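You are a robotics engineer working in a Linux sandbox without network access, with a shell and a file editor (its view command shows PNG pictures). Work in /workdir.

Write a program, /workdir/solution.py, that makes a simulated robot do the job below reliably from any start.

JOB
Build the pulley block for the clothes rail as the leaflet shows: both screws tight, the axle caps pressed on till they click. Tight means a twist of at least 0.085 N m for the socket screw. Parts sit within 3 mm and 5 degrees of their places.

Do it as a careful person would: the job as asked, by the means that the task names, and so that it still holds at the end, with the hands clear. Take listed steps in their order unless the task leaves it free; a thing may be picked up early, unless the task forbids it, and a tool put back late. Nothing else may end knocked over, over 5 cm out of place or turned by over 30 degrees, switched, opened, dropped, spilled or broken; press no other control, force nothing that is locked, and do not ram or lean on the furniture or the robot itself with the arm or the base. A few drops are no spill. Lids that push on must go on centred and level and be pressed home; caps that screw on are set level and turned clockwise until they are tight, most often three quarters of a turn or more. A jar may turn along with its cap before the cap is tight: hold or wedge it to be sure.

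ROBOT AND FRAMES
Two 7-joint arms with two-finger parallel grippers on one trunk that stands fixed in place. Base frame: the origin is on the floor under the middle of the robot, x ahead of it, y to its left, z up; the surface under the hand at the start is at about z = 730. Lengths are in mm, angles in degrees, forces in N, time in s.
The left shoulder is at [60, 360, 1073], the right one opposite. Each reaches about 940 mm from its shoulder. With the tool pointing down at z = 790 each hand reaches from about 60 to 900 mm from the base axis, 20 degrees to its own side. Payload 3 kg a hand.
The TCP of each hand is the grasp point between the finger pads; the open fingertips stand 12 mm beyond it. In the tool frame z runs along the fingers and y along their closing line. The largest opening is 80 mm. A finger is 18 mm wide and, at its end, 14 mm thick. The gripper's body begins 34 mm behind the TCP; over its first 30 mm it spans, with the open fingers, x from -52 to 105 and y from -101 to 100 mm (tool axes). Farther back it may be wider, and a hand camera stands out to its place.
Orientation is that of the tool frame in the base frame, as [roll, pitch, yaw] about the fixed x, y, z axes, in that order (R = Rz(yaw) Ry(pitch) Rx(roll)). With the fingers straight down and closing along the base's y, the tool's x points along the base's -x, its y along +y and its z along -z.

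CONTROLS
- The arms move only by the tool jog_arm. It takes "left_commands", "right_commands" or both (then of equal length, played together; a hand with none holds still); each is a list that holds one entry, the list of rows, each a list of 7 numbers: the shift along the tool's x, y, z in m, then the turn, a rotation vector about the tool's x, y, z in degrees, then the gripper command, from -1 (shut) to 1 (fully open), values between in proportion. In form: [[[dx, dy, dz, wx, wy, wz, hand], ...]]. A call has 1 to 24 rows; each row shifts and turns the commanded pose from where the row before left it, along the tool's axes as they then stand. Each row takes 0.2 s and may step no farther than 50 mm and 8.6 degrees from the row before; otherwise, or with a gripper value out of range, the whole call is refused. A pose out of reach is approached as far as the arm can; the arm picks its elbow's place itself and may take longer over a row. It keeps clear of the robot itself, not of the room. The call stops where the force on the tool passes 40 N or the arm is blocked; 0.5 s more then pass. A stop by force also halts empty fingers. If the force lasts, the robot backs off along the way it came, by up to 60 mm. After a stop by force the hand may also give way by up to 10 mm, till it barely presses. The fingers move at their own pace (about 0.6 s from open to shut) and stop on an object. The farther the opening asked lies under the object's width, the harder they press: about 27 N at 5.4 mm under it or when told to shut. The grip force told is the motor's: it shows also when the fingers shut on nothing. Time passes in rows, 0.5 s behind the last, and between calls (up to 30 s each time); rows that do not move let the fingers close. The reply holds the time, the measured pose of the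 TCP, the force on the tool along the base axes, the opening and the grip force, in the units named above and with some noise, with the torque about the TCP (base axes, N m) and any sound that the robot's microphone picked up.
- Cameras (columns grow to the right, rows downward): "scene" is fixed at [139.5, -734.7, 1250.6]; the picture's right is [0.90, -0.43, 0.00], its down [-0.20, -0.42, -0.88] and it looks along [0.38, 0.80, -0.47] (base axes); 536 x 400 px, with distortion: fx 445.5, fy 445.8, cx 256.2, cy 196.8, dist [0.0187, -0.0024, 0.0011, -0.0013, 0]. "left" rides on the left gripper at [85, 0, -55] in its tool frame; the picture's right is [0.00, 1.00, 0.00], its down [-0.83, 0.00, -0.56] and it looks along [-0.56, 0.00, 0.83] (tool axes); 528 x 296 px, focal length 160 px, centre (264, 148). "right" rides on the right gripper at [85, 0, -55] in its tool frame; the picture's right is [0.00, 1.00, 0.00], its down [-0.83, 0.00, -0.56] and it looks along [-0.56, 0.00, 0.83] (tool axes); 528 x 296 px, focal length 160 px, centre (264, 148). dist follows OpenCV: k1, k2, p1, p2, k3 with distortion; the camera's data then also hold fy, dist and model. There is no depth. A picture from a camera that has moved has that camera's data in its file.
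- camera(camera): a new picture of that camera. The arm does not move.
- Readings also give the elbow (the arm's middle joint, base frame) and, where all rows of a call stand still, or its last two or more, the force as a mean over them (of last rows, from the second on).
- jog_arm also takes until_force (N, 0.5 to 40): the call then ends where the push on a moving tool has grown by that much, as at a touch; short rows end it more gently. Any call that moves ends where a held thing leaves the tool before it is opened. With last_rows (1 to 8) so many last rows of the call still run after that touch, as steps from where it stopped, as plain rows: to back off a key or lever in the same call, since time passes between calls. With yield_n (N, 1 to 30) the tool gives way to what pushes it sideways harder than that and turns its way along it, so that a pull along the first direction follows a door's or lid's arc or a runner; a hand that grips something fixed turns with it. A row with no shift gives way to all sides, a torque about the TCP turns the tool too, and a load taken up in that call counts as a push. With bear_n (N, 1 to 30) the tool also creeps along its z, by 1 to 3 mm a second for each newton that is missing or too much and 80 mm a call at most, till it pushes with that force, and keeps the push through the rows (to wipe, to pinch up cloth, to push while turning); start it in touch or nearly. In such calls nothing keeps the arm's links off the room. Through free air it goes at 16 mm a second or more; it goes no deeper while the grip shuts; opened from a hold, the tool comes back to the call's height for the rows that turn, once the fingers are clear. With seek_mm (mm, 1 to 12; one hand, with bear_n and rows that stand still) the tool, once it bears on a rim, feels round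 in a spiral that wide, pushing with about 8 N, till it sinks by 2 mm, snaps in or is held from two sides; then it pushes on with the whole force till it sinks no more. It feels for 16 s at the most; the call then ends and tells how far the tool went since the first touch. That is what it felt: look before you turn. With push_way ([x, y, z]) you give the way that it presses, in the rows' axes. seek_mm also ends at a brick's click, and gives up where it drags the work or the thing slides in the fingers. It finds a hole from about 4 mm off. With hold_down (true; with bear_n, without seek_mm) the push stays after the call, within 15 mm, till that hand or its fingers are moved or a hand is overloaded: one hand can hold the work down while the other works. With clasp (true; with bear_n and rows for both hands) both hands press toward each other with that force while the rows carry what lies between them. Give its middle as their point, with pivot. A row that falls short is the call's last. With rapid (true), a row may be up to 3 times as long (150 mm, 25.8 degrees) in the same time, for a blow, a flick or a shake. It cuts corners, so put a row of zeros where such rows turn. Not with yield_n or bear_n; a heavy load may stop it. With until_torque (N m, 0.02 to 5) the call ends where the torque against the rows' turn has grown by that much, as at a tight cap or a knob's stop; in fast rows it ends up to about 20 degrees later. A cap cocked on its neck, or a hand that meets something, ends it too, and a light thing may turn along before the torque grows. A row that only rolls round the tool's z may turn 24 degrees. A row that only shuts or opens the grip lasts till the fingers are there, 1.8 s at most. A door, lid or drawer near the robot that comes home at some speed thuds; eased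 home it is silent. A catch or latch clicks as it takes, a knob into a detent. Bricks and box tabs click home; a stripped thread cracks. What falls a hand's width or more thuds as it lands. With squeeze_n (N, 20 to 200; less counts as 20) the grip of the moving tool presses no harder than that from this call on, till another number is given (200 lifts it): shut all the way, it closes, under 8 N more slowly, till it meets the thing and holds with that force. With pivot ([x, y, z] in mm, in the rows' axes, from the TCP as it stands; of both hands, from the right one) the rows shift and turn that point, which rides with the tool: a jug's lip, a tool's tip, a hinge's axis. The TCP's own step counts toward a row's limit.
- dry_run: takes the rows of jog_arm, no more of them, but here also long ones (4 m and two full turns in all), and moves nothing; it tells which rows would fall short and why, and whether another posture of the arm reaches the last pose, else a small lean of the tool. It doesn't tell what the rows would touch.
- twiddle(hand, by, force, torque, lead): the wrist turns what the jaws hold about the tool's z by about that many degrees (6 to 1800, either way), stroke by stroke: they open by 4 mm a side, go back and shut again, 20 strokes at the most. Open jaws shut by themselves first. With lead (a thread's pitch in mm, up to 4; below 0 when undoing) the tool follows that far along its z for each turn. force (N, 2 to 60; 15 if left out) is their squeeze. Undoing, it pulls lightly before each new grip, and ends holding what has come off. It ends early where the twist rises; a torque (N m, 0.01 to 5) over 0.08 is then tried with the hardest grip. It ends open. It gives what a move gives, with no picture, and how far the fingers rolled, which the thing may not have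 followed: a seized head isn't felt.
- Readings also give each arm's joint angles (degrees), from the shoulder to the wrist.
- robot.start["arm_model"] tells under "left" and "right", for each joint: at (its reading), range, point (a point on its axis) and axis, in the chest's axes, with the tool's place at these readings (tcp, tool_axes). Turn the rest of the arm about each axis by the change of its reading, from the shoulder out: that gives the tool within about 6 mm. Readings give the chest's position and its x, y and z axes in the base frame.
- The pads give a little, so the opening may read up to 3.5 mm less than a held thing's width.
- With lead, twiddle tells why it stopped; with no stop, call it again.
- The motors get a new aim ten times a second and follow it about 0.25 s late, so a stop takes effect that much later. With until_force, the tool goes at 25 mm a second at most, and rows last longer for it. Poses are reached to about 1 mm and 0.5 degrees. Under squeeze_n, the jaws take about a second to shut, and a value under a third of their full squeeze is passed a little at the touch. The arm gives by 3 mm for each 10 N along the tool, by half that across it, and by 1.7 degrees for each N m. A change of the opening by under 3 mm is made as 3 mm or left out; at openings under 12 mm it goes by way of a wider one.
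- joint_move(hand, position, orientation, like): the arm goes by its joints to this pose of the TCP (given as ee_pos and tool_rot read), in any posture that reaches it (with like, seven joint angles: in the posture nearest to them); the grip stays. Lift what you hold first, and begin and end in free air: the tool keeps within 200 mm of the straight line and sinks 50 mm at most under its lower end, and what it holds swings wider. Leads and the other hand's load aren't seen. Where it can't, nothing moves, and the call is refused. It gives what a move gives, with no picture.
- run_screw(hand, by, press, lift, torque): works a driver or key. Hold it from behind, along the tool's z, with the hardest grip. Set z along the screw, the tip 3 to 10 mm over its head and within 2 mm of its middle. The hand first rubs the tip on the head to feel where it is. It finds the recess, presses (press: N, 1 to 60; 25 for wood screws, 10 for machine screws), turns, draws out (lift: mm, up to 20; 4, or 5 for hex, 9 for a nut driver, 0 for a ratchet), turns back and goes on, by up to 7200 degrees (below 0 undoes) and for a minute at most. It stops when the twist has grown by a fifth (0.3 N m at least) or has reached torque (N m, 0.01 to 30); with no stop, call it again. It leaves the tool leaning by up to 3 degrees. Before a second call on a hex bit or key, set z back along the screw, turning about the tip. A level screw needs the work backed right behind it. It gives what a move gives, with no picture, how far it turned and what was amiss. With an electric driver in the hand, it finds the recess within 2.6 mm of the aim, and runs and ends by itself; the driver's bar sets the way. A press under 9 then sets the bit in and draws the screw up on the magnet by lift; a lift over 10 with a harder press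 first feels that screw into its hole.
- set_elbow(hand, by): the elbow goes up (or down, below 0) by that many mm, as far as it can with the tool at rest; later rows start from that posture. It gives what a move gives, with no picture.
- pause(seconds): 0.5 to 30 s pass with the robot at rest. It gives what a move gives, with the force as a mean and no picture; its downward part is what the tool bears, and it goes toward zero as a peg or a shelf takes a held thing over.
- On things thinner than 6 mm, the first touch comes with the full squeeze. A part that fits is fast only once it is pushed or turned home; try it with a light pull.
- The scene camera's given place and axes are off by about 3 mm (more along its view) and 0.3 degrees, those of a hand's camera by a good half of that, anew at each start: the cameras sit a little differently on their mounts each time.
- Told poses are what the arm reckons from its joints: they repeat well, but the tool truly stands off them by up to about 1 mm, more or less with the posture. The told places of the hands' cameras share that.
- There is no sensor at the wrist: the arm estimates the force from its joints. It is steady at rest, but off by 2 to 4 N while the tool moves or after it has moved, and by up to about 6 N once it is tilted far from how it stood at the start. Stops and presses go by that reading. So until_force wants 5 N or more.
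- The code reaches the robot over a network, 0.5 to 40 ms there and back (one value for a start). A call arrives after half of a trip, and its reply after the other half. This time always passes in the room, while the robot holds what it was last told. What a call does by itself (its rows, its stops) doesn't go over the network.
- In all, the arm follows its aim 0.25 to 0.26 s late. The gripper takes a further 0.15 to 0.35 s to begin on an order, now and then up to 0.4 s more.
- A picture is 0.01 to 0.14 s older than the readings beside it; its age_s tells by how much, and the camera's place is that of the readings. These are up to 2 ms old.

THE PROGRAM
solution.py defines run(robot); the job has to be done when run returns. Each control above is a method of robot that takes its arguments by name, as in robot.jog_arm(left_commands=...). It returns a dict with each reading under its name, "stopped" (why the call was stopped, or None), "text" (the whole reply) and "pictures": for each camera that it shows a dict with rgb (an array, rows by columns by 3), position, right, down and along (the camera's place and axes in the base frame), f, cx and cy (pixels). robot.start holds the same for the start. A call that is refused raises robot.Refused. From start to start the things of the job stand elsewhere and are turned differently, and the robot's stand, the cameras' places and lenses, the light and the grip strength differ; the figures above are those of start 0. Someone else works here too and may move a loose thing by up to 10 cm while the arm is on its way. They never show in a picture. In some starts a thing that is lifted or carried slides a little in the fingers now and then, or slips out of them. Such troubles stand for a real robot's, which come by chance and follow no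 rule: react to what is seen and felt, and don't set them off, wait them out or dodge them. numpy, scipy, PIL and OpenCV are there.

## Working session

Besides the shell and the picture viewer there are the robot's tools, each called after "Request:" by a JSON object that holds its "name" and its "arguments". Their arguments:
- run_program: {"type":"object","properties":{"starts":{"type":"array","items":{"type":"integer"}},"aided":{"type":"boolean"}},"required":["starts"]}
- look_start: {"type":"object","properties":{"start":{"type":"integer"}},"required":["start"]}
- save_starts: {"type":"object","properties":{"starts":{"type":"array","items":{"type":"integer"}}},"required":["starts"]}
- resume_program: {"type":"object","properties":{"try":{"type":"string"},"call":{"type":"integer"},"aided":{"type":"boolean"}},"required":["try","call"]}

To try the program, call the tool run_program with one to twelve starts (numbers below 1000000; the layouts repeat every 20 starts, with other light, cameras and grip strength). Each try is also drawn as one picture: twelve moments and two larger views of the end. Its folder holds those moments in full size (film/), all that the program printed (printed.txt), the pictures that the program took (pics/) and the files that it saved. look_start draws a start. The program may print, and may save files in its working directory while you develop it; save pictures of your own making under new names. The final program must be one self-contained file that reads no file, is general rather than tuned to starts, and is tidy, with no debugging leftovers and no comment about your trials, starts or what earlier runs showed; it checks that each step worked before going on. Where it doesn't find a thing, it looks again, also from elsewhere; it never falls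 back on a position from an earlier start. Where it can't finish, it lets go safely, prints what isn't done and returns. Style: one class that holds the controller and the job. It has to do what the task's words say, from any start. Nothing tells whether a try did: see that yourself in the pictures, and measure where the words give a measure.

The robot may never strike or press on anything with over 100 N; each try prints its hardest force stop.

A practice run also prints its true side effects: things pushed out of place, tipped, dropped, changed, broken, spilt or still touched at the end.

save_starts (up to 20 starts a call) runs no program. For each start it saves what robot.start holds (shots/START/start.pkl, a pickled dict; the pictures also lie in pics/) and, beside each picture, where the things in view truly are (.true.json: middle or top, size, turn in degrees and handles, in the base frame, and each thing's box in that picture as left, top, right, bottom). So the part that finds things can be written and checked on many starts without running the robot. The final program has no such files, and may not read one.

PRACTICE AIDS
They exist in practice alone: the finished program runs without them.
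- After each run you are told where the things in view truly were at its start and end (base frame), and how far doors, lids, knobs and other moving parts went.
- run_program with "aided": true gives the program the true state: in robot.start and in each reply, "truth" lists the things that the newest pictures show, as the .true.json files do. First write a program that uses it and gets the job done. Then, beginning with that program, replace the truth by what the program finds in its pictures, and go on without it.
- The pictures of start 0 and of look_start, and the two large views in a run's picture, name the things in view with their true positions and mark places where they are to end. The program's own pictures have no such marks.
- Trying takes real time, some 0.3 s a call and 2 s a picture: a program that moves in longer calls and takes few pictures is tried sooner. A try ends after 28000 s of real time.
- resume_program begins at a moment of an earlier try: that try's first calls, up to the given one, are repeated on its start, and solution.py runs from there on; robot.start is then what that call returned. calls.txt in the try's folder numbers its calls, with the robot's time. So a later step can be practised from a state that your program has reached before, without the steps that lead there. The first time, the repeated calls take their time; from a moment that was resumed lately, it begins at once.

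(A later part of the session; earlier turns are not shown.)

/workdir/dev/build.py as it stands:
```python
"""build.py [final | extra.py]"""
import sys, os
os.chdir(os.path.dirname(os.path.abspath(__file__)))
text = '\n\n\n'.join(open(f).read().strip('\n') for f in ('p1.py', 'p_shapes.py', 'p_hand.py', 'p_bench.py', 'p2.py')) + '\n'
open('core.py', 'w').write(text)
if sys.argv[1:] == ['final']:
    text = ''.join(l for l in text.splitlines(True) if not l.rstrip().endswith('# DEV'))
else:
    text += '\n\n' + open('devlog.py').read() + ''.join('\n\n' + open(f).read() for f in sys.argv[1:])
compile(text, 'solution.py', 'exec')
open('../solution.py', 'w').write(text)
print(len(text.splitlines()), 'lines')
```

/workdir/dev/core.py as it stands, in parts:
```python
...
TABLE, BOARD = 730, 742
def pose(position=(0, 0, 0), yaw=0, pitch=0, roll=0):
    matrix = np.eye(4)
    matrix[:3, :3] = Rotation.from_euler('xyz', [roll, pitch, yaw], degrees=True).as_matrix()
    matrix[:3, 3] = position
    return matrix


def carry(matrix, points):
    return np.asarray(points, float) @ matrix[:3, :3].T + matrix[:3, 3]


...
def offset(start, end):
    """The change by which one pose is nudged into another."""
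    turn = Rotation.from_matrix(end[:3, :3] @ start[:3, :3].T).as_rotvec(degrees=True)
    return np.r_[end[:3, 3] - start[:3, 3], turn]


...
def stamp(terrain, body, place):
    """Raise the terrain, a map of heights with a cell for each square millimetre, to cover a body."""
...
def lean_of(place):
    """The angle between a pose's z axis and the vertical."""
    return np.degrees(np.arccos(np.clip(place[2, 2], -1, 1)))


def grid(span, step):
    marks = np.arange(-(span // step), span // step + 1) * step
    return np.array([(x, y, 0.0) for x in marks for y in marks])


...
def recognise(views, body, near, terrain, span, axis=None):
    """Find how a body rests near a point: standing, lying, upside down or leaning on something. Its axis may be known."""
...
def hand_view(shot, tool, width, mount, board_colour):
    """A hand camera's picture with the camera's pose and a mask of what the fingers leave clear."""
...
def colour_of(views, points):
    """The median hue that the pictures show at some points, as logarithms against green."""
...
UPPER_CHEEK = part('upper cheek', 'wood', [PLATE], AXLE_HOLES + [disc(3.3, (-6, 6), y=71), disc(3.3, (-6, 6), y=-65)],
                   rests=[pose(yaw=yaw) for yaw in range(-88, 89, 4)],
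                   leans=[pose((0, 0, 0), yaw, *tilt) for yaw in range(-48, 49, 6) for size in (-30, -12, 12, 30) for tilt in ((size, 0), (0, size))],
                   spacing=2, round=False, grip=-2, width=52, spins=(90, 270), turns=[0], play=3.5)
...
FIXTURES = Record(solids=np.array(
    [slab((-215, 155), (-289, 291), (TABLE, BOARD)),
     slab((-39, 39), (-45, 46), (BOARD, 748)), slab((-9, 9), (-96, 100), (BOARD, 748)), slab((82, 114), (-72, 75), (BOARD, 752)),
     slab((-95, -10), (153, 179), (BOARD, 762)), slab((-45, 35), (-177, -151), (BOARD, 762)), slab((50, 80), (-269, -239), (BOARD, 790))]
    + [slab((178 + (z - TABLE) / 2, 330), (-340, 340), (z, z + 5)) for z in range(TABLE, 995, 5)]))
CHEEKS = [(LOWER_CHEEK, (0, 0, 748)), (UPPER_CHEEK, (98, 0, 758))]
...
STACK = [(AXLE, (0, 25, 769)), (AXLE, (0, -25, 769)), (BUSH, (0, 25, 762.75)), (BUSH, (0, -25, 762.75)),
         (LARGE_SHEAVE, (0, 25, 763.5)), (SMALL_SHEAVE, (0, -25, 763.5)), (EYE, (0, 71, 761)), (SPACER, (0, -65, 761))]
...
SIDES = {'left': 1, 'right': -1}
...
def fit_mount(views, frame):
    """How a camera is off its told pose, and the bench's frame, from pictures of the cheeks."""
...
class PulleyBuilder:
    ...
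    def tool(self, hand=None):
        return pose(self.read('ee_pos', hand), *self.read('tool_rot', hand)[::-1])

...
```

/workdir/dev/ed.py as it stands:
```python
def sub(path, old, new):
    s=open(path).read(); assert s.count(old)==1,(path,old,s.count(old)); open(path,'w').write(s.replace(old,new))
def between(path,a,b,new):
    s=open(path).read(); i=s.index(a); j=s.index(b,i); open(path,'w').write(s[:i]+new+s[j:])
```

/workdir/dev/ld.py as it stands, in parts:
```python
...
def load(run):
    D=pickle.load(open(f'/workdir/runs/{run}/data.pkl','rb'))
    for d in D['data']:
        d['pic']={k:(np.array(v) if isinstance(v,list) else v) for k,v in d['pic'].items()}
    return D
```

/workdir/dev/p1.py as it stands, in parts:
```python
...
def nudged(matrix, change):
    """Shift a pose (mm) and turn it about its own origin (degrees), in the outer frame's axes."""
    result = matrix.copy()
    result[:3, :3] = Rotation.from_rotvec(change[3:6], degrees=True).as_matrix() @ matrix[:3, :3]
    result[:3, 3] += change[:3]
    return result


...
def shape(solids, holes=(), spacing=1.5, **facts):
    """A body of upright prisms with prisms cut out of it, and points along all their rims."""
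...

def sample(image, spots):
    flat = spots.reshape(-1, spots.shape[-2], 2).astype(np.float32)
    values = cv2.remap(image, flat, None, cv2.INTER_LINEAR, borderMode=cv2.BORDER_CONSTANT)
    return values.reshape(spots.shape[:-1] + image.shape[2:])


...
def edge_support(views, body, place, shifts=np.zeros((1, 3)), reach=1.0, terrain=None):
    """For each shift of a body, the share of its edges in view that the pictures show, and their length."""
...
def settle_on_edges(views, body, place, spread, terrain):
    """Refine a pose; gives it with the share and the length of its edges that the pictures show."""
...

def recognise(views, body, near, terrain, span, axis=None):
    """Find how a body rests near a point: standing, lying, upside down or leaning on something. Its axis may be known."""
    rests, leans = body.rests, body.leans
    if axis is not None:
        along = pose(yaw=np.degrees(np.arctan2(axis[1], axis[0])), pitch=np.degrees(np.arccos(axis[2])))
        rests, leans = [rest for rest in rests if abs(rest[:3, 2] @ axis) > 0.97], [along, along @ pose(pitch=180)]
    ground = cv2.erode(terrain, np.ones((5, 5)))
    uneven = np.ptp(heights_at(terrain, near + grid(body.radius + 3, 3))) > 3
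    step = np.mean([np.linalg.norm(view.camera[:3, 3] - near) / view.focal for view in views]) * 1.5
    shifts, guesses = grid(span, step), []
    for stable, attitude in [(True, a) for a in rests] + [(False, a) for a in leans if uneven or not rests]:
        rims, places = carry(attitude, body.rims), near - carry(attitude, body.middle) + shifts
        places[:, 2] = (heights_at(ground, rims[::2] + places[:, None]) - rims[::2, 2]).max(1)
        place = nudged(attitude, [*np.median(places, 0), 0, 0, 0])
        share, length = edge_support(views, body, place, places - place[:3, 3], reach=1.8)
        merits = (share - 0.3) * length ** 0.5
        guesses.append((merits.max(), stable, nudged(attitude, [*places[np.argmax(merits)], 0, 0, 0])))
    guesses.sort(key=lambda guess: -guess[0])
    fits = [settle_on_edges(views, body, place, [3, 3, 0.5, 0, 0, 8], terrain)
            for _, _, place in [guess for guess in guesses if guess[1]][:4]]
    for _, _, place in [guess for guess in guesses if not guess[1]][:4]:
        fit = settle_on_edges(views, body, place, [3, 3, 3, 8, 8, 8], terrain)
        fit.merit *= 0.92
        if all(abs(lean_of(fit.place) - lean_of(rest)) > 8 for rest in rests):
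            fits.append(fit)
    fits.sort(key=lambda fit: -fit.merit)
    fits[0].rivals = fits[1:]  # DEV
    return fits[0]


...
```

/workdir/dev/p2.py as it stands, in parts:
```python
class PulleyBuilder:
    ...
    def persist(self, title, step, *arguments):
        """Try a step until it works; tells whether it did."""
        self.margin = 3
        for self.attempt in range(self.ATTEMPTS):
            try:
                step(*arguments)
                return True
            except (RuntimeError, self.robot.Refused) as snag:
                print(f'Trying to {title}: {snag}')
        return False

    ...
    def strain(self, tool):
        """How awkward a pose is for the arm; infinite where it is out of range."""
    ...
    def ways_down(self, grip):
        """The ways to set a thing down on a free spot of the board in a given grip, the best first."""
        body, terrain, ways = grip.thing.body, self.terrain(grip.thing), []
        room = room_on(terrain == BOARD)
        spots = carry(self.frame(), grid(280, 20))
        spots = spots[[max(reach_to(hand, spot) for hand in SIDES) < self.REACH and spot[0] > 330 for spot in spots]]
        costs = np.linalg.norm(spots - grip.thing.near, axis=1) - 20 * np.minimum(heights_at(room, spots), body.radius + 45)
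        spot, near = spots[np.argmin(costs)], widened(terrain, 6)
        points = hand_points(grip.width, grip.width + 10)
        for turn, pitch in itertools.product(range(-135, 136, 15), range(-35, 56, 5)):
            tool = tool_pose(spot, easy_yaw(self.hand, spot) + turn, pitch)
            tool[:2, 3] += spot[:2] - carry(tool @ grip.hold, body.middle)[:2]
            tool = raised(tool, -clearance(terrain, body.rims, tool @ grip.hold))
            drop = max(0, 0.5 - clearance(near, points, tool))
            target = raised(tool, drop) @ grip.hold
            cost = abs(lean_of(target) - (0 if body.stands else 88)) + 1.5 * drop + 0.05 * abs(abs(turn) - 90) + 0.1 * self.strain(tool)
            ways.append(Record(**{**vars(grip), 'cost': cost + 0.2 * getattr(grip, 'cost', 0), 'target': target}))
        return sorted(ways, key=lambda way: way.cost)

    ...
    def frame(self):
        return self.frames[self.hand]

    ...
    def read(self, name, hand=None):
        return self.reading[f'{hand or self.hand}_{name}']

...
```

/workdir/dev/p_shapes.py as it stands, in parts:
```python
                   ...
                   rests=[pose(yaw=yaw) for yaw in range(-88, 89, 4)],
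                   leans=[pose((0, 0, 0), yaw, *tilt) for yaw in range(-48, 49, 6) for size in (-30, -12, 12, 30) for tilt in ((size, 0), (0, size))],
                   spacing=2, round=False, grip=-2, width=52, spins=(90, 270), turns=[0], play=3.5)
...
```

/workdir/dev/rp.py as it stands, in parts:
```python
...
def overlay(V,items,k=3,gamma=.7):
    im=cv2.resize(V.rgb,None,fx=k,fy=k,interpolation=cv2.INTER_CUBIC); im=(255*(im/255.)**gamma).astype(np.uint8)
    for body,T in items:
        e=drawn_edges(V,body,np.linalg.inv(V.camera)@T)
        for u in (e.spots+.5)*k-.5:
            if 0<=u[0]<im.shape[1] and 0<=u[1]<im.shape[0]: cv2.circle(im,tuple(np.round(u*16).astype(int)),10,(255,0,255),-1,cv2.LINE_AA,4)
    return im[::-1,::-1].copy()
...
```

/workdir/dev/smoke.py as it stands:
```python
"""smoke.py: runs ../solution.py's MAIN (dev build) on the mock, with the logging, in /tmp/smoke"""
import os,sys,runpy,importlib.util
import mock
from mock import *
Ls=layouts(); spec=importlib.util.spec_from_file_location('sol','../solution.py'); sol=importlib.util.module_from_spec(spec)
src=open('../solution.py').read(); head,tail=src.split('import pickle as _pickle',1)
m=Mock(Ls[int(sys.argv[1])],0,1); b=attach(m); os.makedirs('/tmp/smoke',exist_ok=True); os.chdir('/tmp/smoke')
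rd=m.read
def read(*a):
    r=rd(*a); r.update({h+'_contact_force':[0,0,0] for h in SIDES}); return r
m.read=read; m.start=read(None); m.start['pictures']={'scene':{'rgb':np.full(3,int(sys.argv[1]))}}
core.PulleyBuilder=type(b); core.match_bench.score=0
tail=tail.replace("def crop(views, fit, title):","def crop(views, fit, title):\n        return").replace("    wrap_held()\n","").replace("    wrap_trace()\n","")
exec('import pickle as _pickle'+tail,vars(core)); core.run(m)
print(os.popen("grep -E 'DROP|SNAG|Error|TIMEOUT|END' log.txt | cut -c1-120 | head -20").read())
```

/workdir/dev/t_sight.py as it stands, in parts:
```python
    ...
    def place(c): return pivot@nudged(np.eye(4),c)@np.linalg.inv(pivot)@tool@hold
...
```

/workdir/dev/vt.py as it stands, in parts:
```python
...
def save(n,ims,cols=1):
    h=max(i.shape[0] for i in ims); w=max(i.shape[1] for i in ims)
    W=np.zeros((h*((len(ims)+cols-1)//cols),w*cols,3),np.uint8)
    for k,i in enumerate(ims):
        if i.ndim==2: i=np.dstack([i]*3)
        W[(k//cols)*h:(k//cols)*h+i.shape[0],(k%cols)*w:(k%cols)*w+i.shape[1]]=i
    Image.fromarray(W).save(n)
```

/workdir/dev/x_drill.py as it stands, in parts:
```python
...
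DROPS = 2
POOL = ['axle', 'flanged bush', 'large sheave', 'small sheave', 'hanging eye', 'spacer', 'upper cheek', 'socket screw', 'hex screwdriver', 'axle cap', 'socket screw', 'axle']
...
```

View /workdir/a.png

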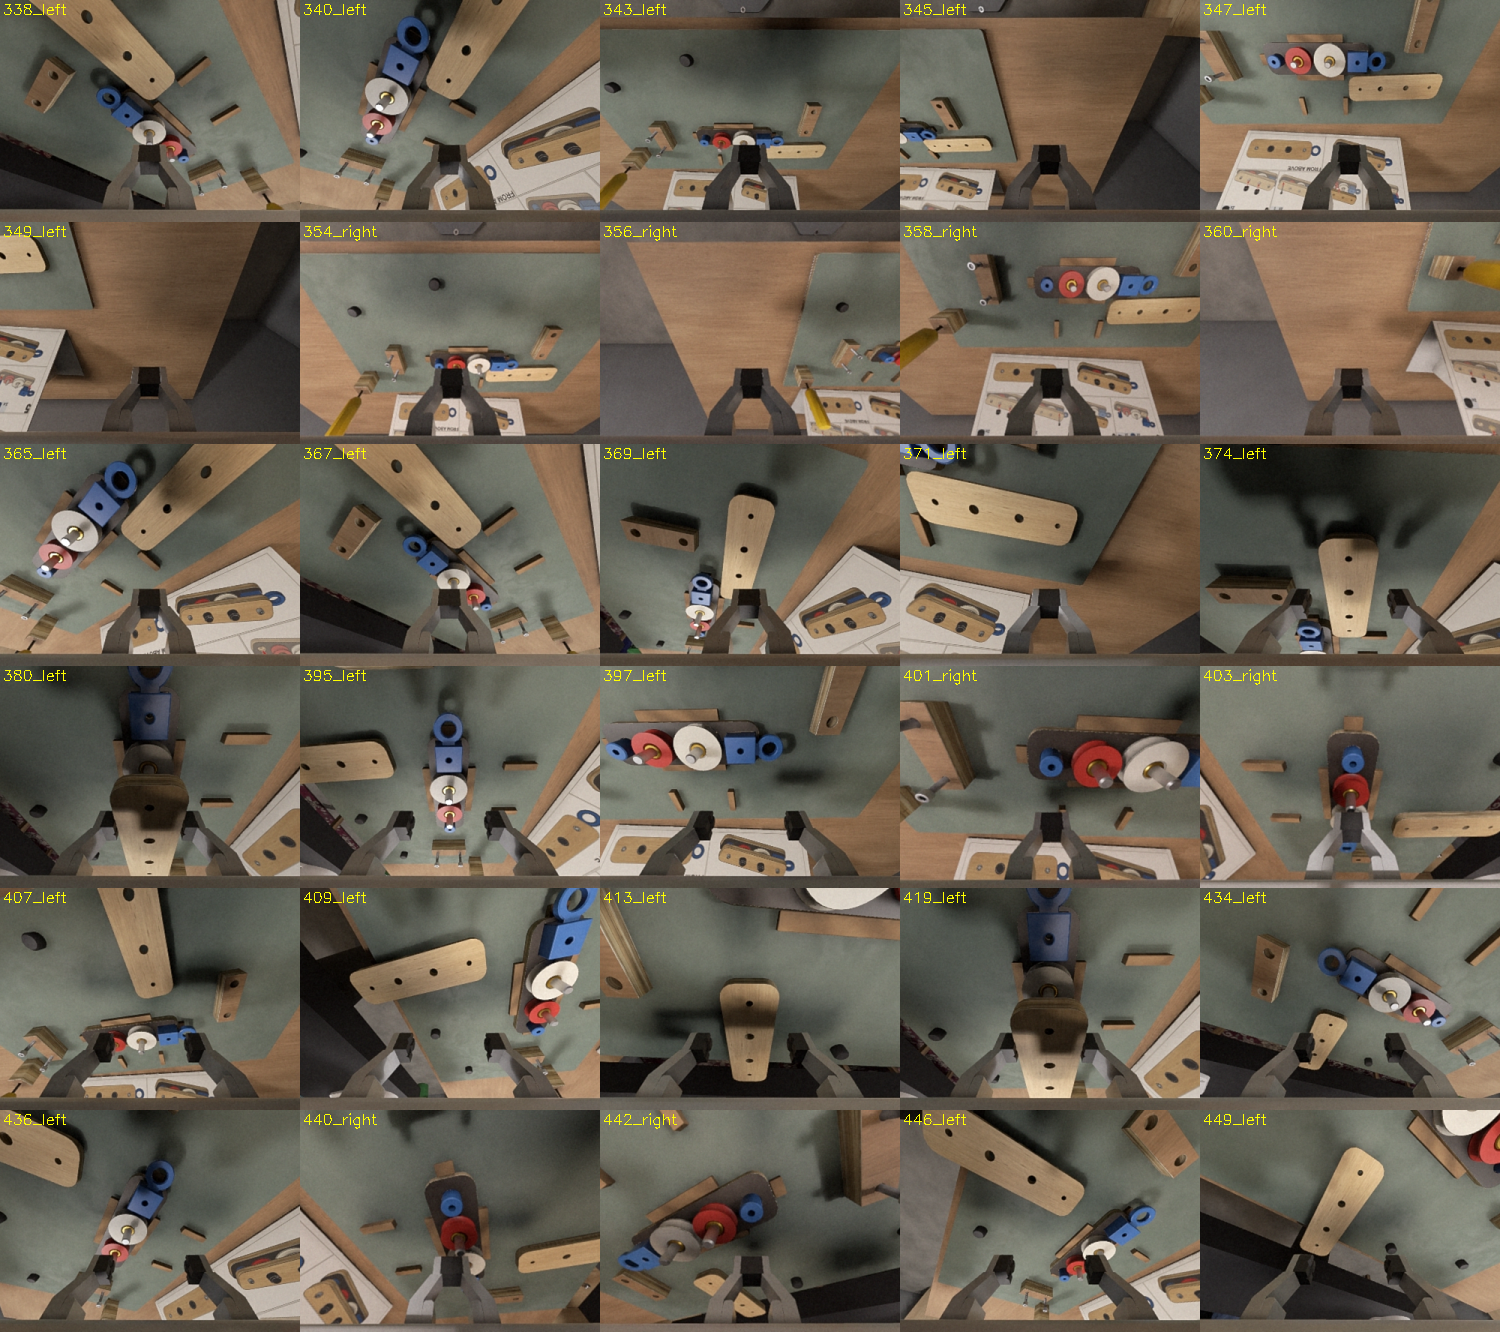

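```bash
cd /workdir/dev; cat > t_cheek.py <<'E'
from rp import *
import glob,json,sys
run='027_start186'
CAM=pose((85,0,-55)); CAM[:3,:3]=Rotation.from_matrix(np.array([[0,1,0],[-.83,0,-.56],[-.56,0,.83]]).T).as_matrix()
def V(n,mount=np.eye(4),colour=None,w=0):
    f=glob.glob(f'../runs/{run}/pics/{n:03d}_*.png')[0]; shot=json.load(open(f[:-3]+'json')); shot['rgb']=np.array(Image.open(f).convert('RGB'))
    told=pose(shot['position']); told[:3,:3]=Rotation.from_matrix(np.stack([shot['right'],shot['down'],shot['along']],1)).as_matrix()
    v=hand_view(shot,told@np.linalg.inv(CAM),w,mount,colour); v.rgb=shot['rgb']; return v
ns={h:[int(f.split('/')[-1][:3]) for f in sorted(glob.glob(f'../runs/{run}/pics/*_{h}.png'))][1:] for h in SIDES}
cal={}
for h,sl in ('right',slice(1,7)),('left',slice(0,6)):
    vs=[V(n,w=80) for n in ns[h][sl]]; m,fr=fit_mount(vs,pose((525,-1,0)))
    cal[h]=m,fr,colour_of(vs[:3],carry(fr,grid(280,10)*[.5,1,1]+[0,0,BOARD]))
ims=[]
for a,b,w in (270,272,0),(274,277,0),(285,287,50),(293,296,0),(311,313,0),(333,335,0),(338,340,0),(365,367,0),(369,371,0),(407,409,60),(446,449,60):
    h='left' if a in ns['left'] else 'right'; m,fr,col=cal[h]; vs=[V(n,m,col,w) for n in (a,b)]
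    t=np.full((1100,1400),TABLE,np.float32); stamp(t,FIXTURES,fr)
    for body,s in STACK+[CHEEKS[0]]: stamp(t,body,fr@pose(s))
    p=vs[0].tool@pose((35,0,90)); point=p[:3,3]
    t0=time.time(); f=recognise(vs,UPPER_CHEEK,point,t,10)
    print(a,point,'->',f.place[:3,3],offset(np.eye(4),f.place)[3:],'share %.2f merit %.1f'%(f.share,f.merit),'%.1fs'%(time.time()-t0),[('%.2f'%r.share,round(r.merit,1)) for r in f.rivals[:3]])
    ims.append(cv2.resize(overlay(vs[1],[(UPPER_CHEEK,f.place)],2)[:,128:928],None,fx=.5,fy=.5,interpolation=cv2.INTER_AREA))
while len(ims)%4: ims.append(ims[0]*0)
Image.fromarray(np.vstack([np.hstack(ims[i:i+4]) for i in range(0,len(ims),4)])).save('../a.png')
E
python3 build.py >/dev/null; python3 t_cheek.py
```

```text
270 [527.    2.7 762.4] -> [520.9   5.5 780.9] [13.1  0.8 -1.5] share 0.20 merit -3.1 6.0s [('0.20', np.float64(-3.4)), ('0.20', np.float64(-3.4)), ('0.19', np.float64(-3.6))]
274 [570.7   4.  763.1] -> [571.3   2.1 762.4] [ 0.5 33.8 -1.1] share 0.49 merit 6.4 5.8s [('0.49', np.float64(6.4)), ('0.31', np.float64(0.4)), ('0.30', np.float64(-0.0))]
285 [572.3  61.7 764.8] -> [575.4  72.5 754.1] [-0.  13.7  0.1] share 0.69 merit 12.6 6.0s [('0.69', np.float64(12.5)), ('0.43', np.float64(4.3)), ('0.41', np.float64(3.5))]
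293 [577.  130.7 755.6] -> [576.2 141.7 748.1] [0.  0.  1.6] share 0.74 merit 15.1 6.1s [('0.74', np.float64(15.1)), ('0.74', np.float64(15.1)), ('0.35', np.float64(1.5))]
311 [577.3 191.9 748.8] -> [576.8 191.8 747.8] [0.  0.  1.6] share 0.41 merit 3.8 6.4s [('0.41', np.float64(3.8)), ('0.41', np.float64(3.8)), ('0.41', np.float64(3.8))]
333 [577.8 200.3 748.5] -> [576.8 192.3 748.1] [0.  0.  1.8] share 0.35 merit 1.9 6.3s [('0.35', np.float64(1.8)), ('0.35', np.float64(1.8)), ('0.35', np.float64(1.8))]
338 [579.6  80.8 757.5] -> [579.8  92.5 750.6] [0.  0.  1.6] share 0.40 merit 3.4 6.2s [('0.32', np.float64(0.7)), ('0.29', np.float64(-0.4)), ('0.28', np.float64(-0.8))]
365 [577.8  90.6 754.4] -> [579.9  92.8 751.1] [0.  0.  1.6] share 0.35 merit 1.7 6.2s [('0.30', np.float64(0.1)), ('0.25', np.float64(-1.7)), ('0.25', np.float64(-1.8))]
369 [577.2 202.6 748.5] -> [576.9 191.5 747.5] [0.  0.  1.7] share 0.42 merit 4.2 6.2s [('0.42', np.float64(4.2)), ('0.42', np.float64(4.2)), ('0.42', np.float64(4.2))]
407 [405.3  60.2 755. ] -> [408.2  59.  748.5] [  0.    0.  -86.3] share 0.42 merit 4.4 6.3s [('0.42', np.float64(4.4)), ('0.39', np.float64(3.2)), ('0.39', np.float64(3.1))]
446 [405.   59.9 755.8] -> [404.7  58.8 748. ] [ 0.   0.  93.7] share 0.41 merit 4.1 6.1s [('0.39', np.float64(3.2)), ('0.39', np.float64(3.2)), ('0.37', np.float64(2.7))]
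```

```bash
cd /workdir/dev; cat > /tmp/e.py <<'E'
from ed import *
sub('p1.py', """def sample(image, spots):
    flat = spots.reshape(-1, spots.shape[-2], 2).astype(np.float32)
""", """def sample(image, spots):
    if not spots.size:
        return np.zeros(spots.shape[:-1] + image.shape[2:])
    flat = spots.reshape(-1, spots.shape[-2], 2).astype(np.float32)
""")
sub('p1.py', """def recognise(views,""", """def slid_along(views, body, place):
    \"\"\"The pose of a long body, shifted along its length to where the pictures show the most of it.\"\"\"
    reach = max(0, int(body.radius) - 25)
    shifts = np.outer(np.arange(-reach, reach + 1), place[:3, np.argmax(np.ptp(body.rims, axis=0))])
    share, length = edge_support(views, body, place, shifts, reach=1.8)
    return nudged(place, [*shifts[np.argmax((share - 0.3) * length ** 0.5)], 0, 0, 0])


def recognise(views,""")
sub('p1.py', "fits = [settle_on_edges(views, body, place, [3, 3, 0.5, 0, 0, 8], terrain)", "fits = [settle_on_edges(views, body, slid_along(views, body, place), [3, 3, 0.5, 0, 0, 8], terrain)")
sub('p1.py', "fit = settle_on_edges(views, body, place, [3, 3, 3, 8, 8, 8], terrain)", "fit = settle_on_edges(views, body, slid_along(views, body, place), [3, 3, 3, 8, 8, 8], terrain)")
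E
PYTHONPATH=. python3 /tmp/e.py; python3 build.py >/dev/null; python3 t_cheek.py
```

```text
270 [527.    2.7 762.4] -> [522.2 -49.2 777. ] [ -2.3 -16.   -1.6] share 0.25 merit -1.4 6.2s [('0.22', np.float64(-2.3)), ('0.21', np.float64(-2.7)), ('0.21', np.float64(-2.9))]
274 [570.7   4.  763.1] -> [571.3   2.1 762.4] [ 0.5 33.8 -1.1] share 0.49 merit 6.4 6.3s [('0.49', np.float64(6.4)), ('0.31', np.float64(0.4)), ('0.30', np.float64(-0.0))]
285 [572.3  61.7 764.8] -> [575.4  72.5 754. ] [-0.1 13.8  0.1] share 0.69 merit 12.5 6.3s [('0.69', np.float64(12.5)), ('0.43', np.float64(4.3)), ('0.41', np.float64(3.4))]
293 [577.  130.7 755.6] -> [576.2 141.7 748.1] [0.  0.  1.6] share 0.74 merit 15.1 6.5s [('0.74', np.float64(15.1)), ('0.74', np.float64(15.1)), ('0.43', np.float64(4.0))]
311 [577.3 191.9 748.8] -> [578.2 142.2 748. ] [0.  0.  1.7] share 0.77 merit 16.6 6.2s [('0.77', np.float64(16.6)), ('0.77', np.float64(16.6)), ('0.77', np.float64(16.6))]
333 [577.8 200.3 748.5] -> [578.4 142.3 748.1] [0.  0.  1.8] share 0.78 merit 15.4 6.3s [('0.78', np.float64(15.4)), ('0.78', np.float64(15.4)), ('0.78', np.float64(15.3))]
338 [579.6  80.8 757.5] -> [578.5 142.3 749.2] [0.  0.  1.6] share 0.68 merit 11.6 6.4s [('0.37', np.float64(2.3)), ('0.37', np.float64(2.1)), ('0.24', np.float64(-1.6))]
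365 [577.8  90.6 754.4] -> [578.2 142.4 748.8] [0.  0.  1.8] share 0.66 merit 11.8 6.3s [('0.55', np.float64(7.6)), ('0.28', np.float64(-0.7)), ('0.27', np.float64(-0.9))]
369 [577.2 202.6 748.5] -> [578.3 142.2 747.9] [0.  0.  1.7] share 0.76 merit 16.4 6.1s [('0.76', np.float64(16.4)), ('0.76', np.float64(16.4)), ('0.76', np.float64(16.4))]
407 [405.3  60.2 755. ] -> [358.7  55.8 748.4] [  0.    0.  -86.2] share 0.70 merit 13.5 6.1s [('0.70', np.float64(13.5)), ('0.70', np.float64(13.5)), ('0.52', np.float64(7.4))]
446 [405.   59.9 755.8] -> [356.2  55.7 748.2] [  0.    0.  -86.2] share 0.66 merit 12.4 6.2s [('0.66', np.float64(12.4)), ('0.66', np.float64(12.4)), ('0.58', np.float64(9.8))]
```

View /workdir/a.png

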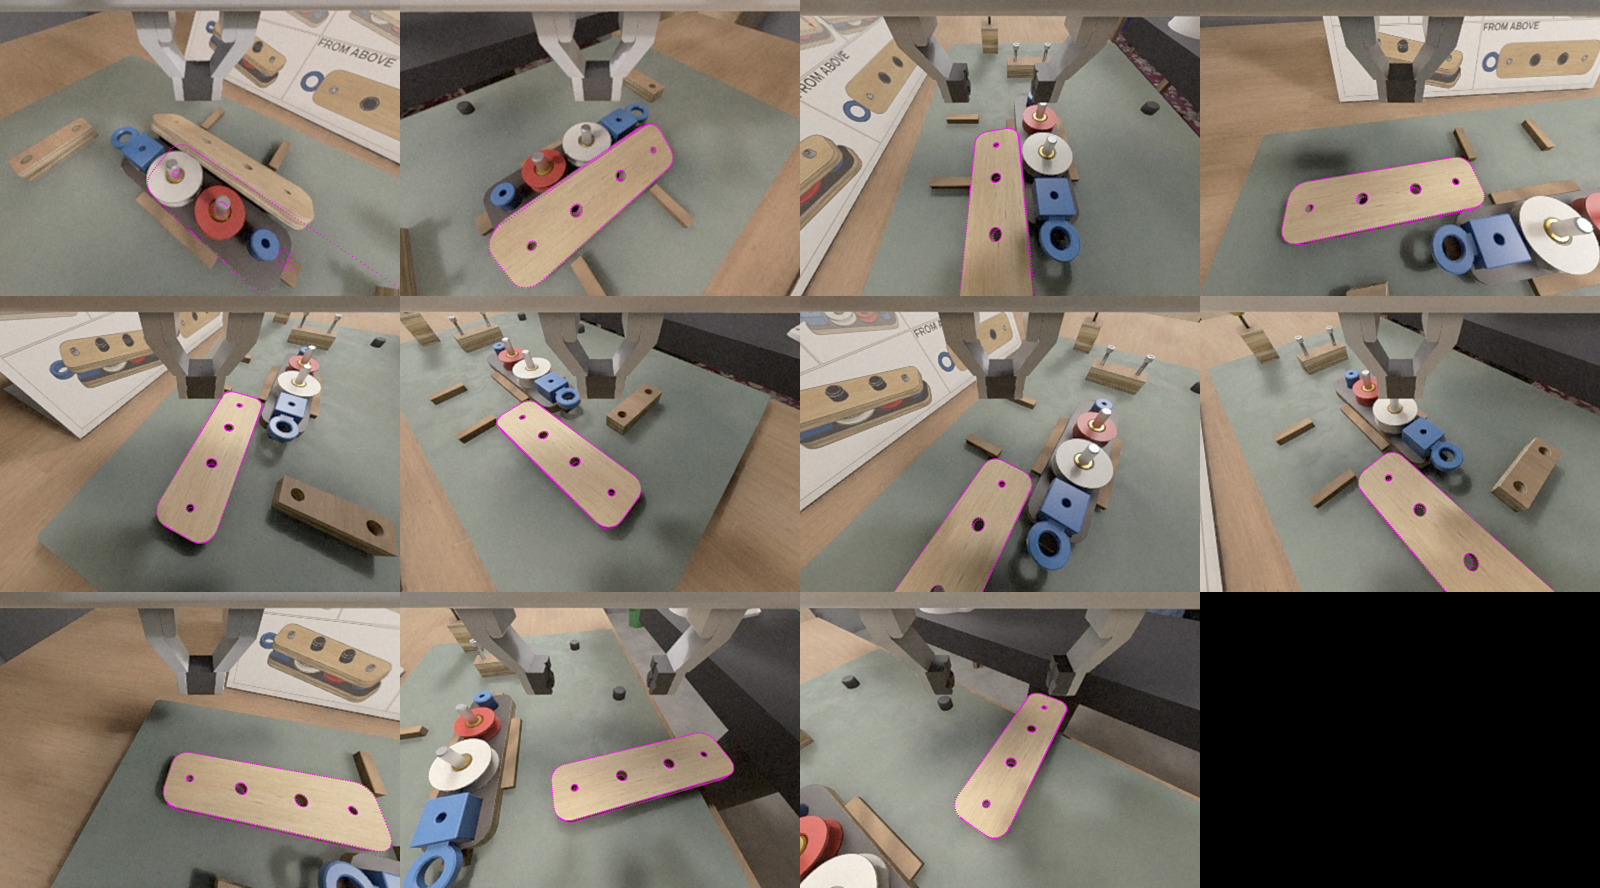

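```bash
cd /workdir/dev; cat x_drill.py; sed -n 1,200p devlog.py | grep -n -E "LIMIT|ATTEMPTS|TimeoutError" 
```

```text
LIMIT = 1300
DROPS = 2
POOL = ['axle', 'flanged bush', 'large sheave', 'small sheave', 'hanging eye', 'spacer', 'upper cheek', 'socket screw', 'hex screwdriver', 'axle cap', 'socket screw', 'axle']
def MAIN(b):
    rng = np.random.default_rng(int(b.robot.start['pictures']['scene']['rgb'].sum()))
    plan = list(rng.choice(POOL, DROPS, replace=False)); b.log('DRILL', plan); print('drill', *plan)
    jog = b.jog
    def drop(rows, **options):
        name = b.held and b.held.thing.body.name
        if name in plan and not options and len(rows) > 2 and np.abs(np.array(rows)[:, :2]).sum() > 40 and rng.random() < 0.8:
            plan.remove(name); k = int(rng.integers(0, min(len(rows), 21))); held = b.held
            b.log('DROP', name, k, len(rows))
            rows = [list(r) for r in rows[:k + 3]]
            for r in rows[k:]: r[6] = min(80, held.width + 16)
            b.held = None; jog(rows); jog([[0] * 6 + [min(80, held.width + 16)]]); 
            b.opening[b.hand] = min(80, held.width + 16)
            held.thing.near = carry(b.tool() @ held.hold, held.thing.body.middle)
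            held.thing.near[2] = heights_at(b.terrain(), held.thing.near) + 8
            raise RuntimeError(f'DRILL the {name} slipped')
        return jog(rows, **options)
    b.jog = drop
    b.build()
23:                if S.b.reading['clock'] > LIMIT: raise TimeoutError('dev limit')
109:LIMIT = 1500
110:PulleyBuilder.ATTEMPTS = 7
```

```bash
cd /workdir/dev; cat > /tmp/e.py <<'E'
from ed import *
sub('p2.py', """            cost = abs(lean_of(target) - (0 if body.stands else 88)) + 1.5 * drop + 0.05 * abs(abs(turn) - 90) + 0.1 * self.strain(tool)
""", """            askew = abs(offset(self.frame(), target)[5]) if body is UPPER_CHEEK else abs(abs(turn) - 90) / 3
            cost = abs(lean_of(target) - (0 if body.stands else 88)) + 1.5 * drop + 0.15 * askew + 0.1 * self.strain(tool)
""")
sub('p2.py', "except (RuntimeError, self.robot.Refused) as snag:", "except (RuntimeError, ValueError, cv2.error, self.robot.Refused) as snag:")
sub('p_shapes.py', "for size in (-30, -12, 12, 30) for tilt in ((size, 0), (0, size))],", "for size in (12, 30, -12, -30) for tilt in ((size, 0), (0, size))]\n                   + [pose(yaw=yaw, pitch=pitch) for yaw in range(-12, 13, 6) for pitch in (48, 66, -48, -66)],")
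s=open('x_drill.py').read()
s=s.replace("plan = list(rng.choice(POOL, DROPS, replace=False));","plan = ['upper cheek', 'upper cheek', str(rng.choice(['socket screw', 'hex screwdriver', 'hex screwdriver', 'axle']))];").replace("LIMIT = 1300","LIMIT = 1500\nPulleyBuilder.ATTEMPTS = 9")
open('x_cheek.py','w').write(s)
E
PYTHONPATH=. python3 /tmp/e.py; python3 build.py x_cheek.py; python3 t_cheek.py | cut -c1-110 | head -4; timeout 450 python3 smoke.py 3
```

```text
1521 lines
270 [527.    2.7 762.4] -> [522.2 -49.2 777. ] [ -2.3 -16.   -1.6] share 0.25 merit -1.4 6.9s [('0.23', np.flo
274 [570.7   4.  763.1] -> [571.3   2.1 762.4] [ 0.5 33.8 -1.1] share 0.49 merit 6.4 7.0s [('0.49', np.float64
285 [572.3  61.7 764.8] -> [575.4  72.5 754. ] [-0.1 13.8  0.1] share 0.69 merit 12.5 6.8s [('0.69', np.float6
293 [577.  130.7 755.6] -> [576.2 141.7 748.1] [0.  0.  1.6] share 0.74 merit 15.1 7.1s [('0.74', np.float64(1
drill upper cheek upper cheek hex screwdriver
Trying to fit the upper cheek: DRILL the upper cheek slipped
Trying to tighten a screw: DRILL the hex screwdriver slipped
The pulley block is built.
 130  237.3 DROP upper cheek 6 7
 132  239.9 SNAG RuntimeError('DRILL the upper cheek slipped')
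 214  457.2 DROP hex screwdriver 12 19
 216  461.4 SNAG RuntimeError('DRILL the hex screwdriver slipped')
 312  638.2 END cpu 18
```

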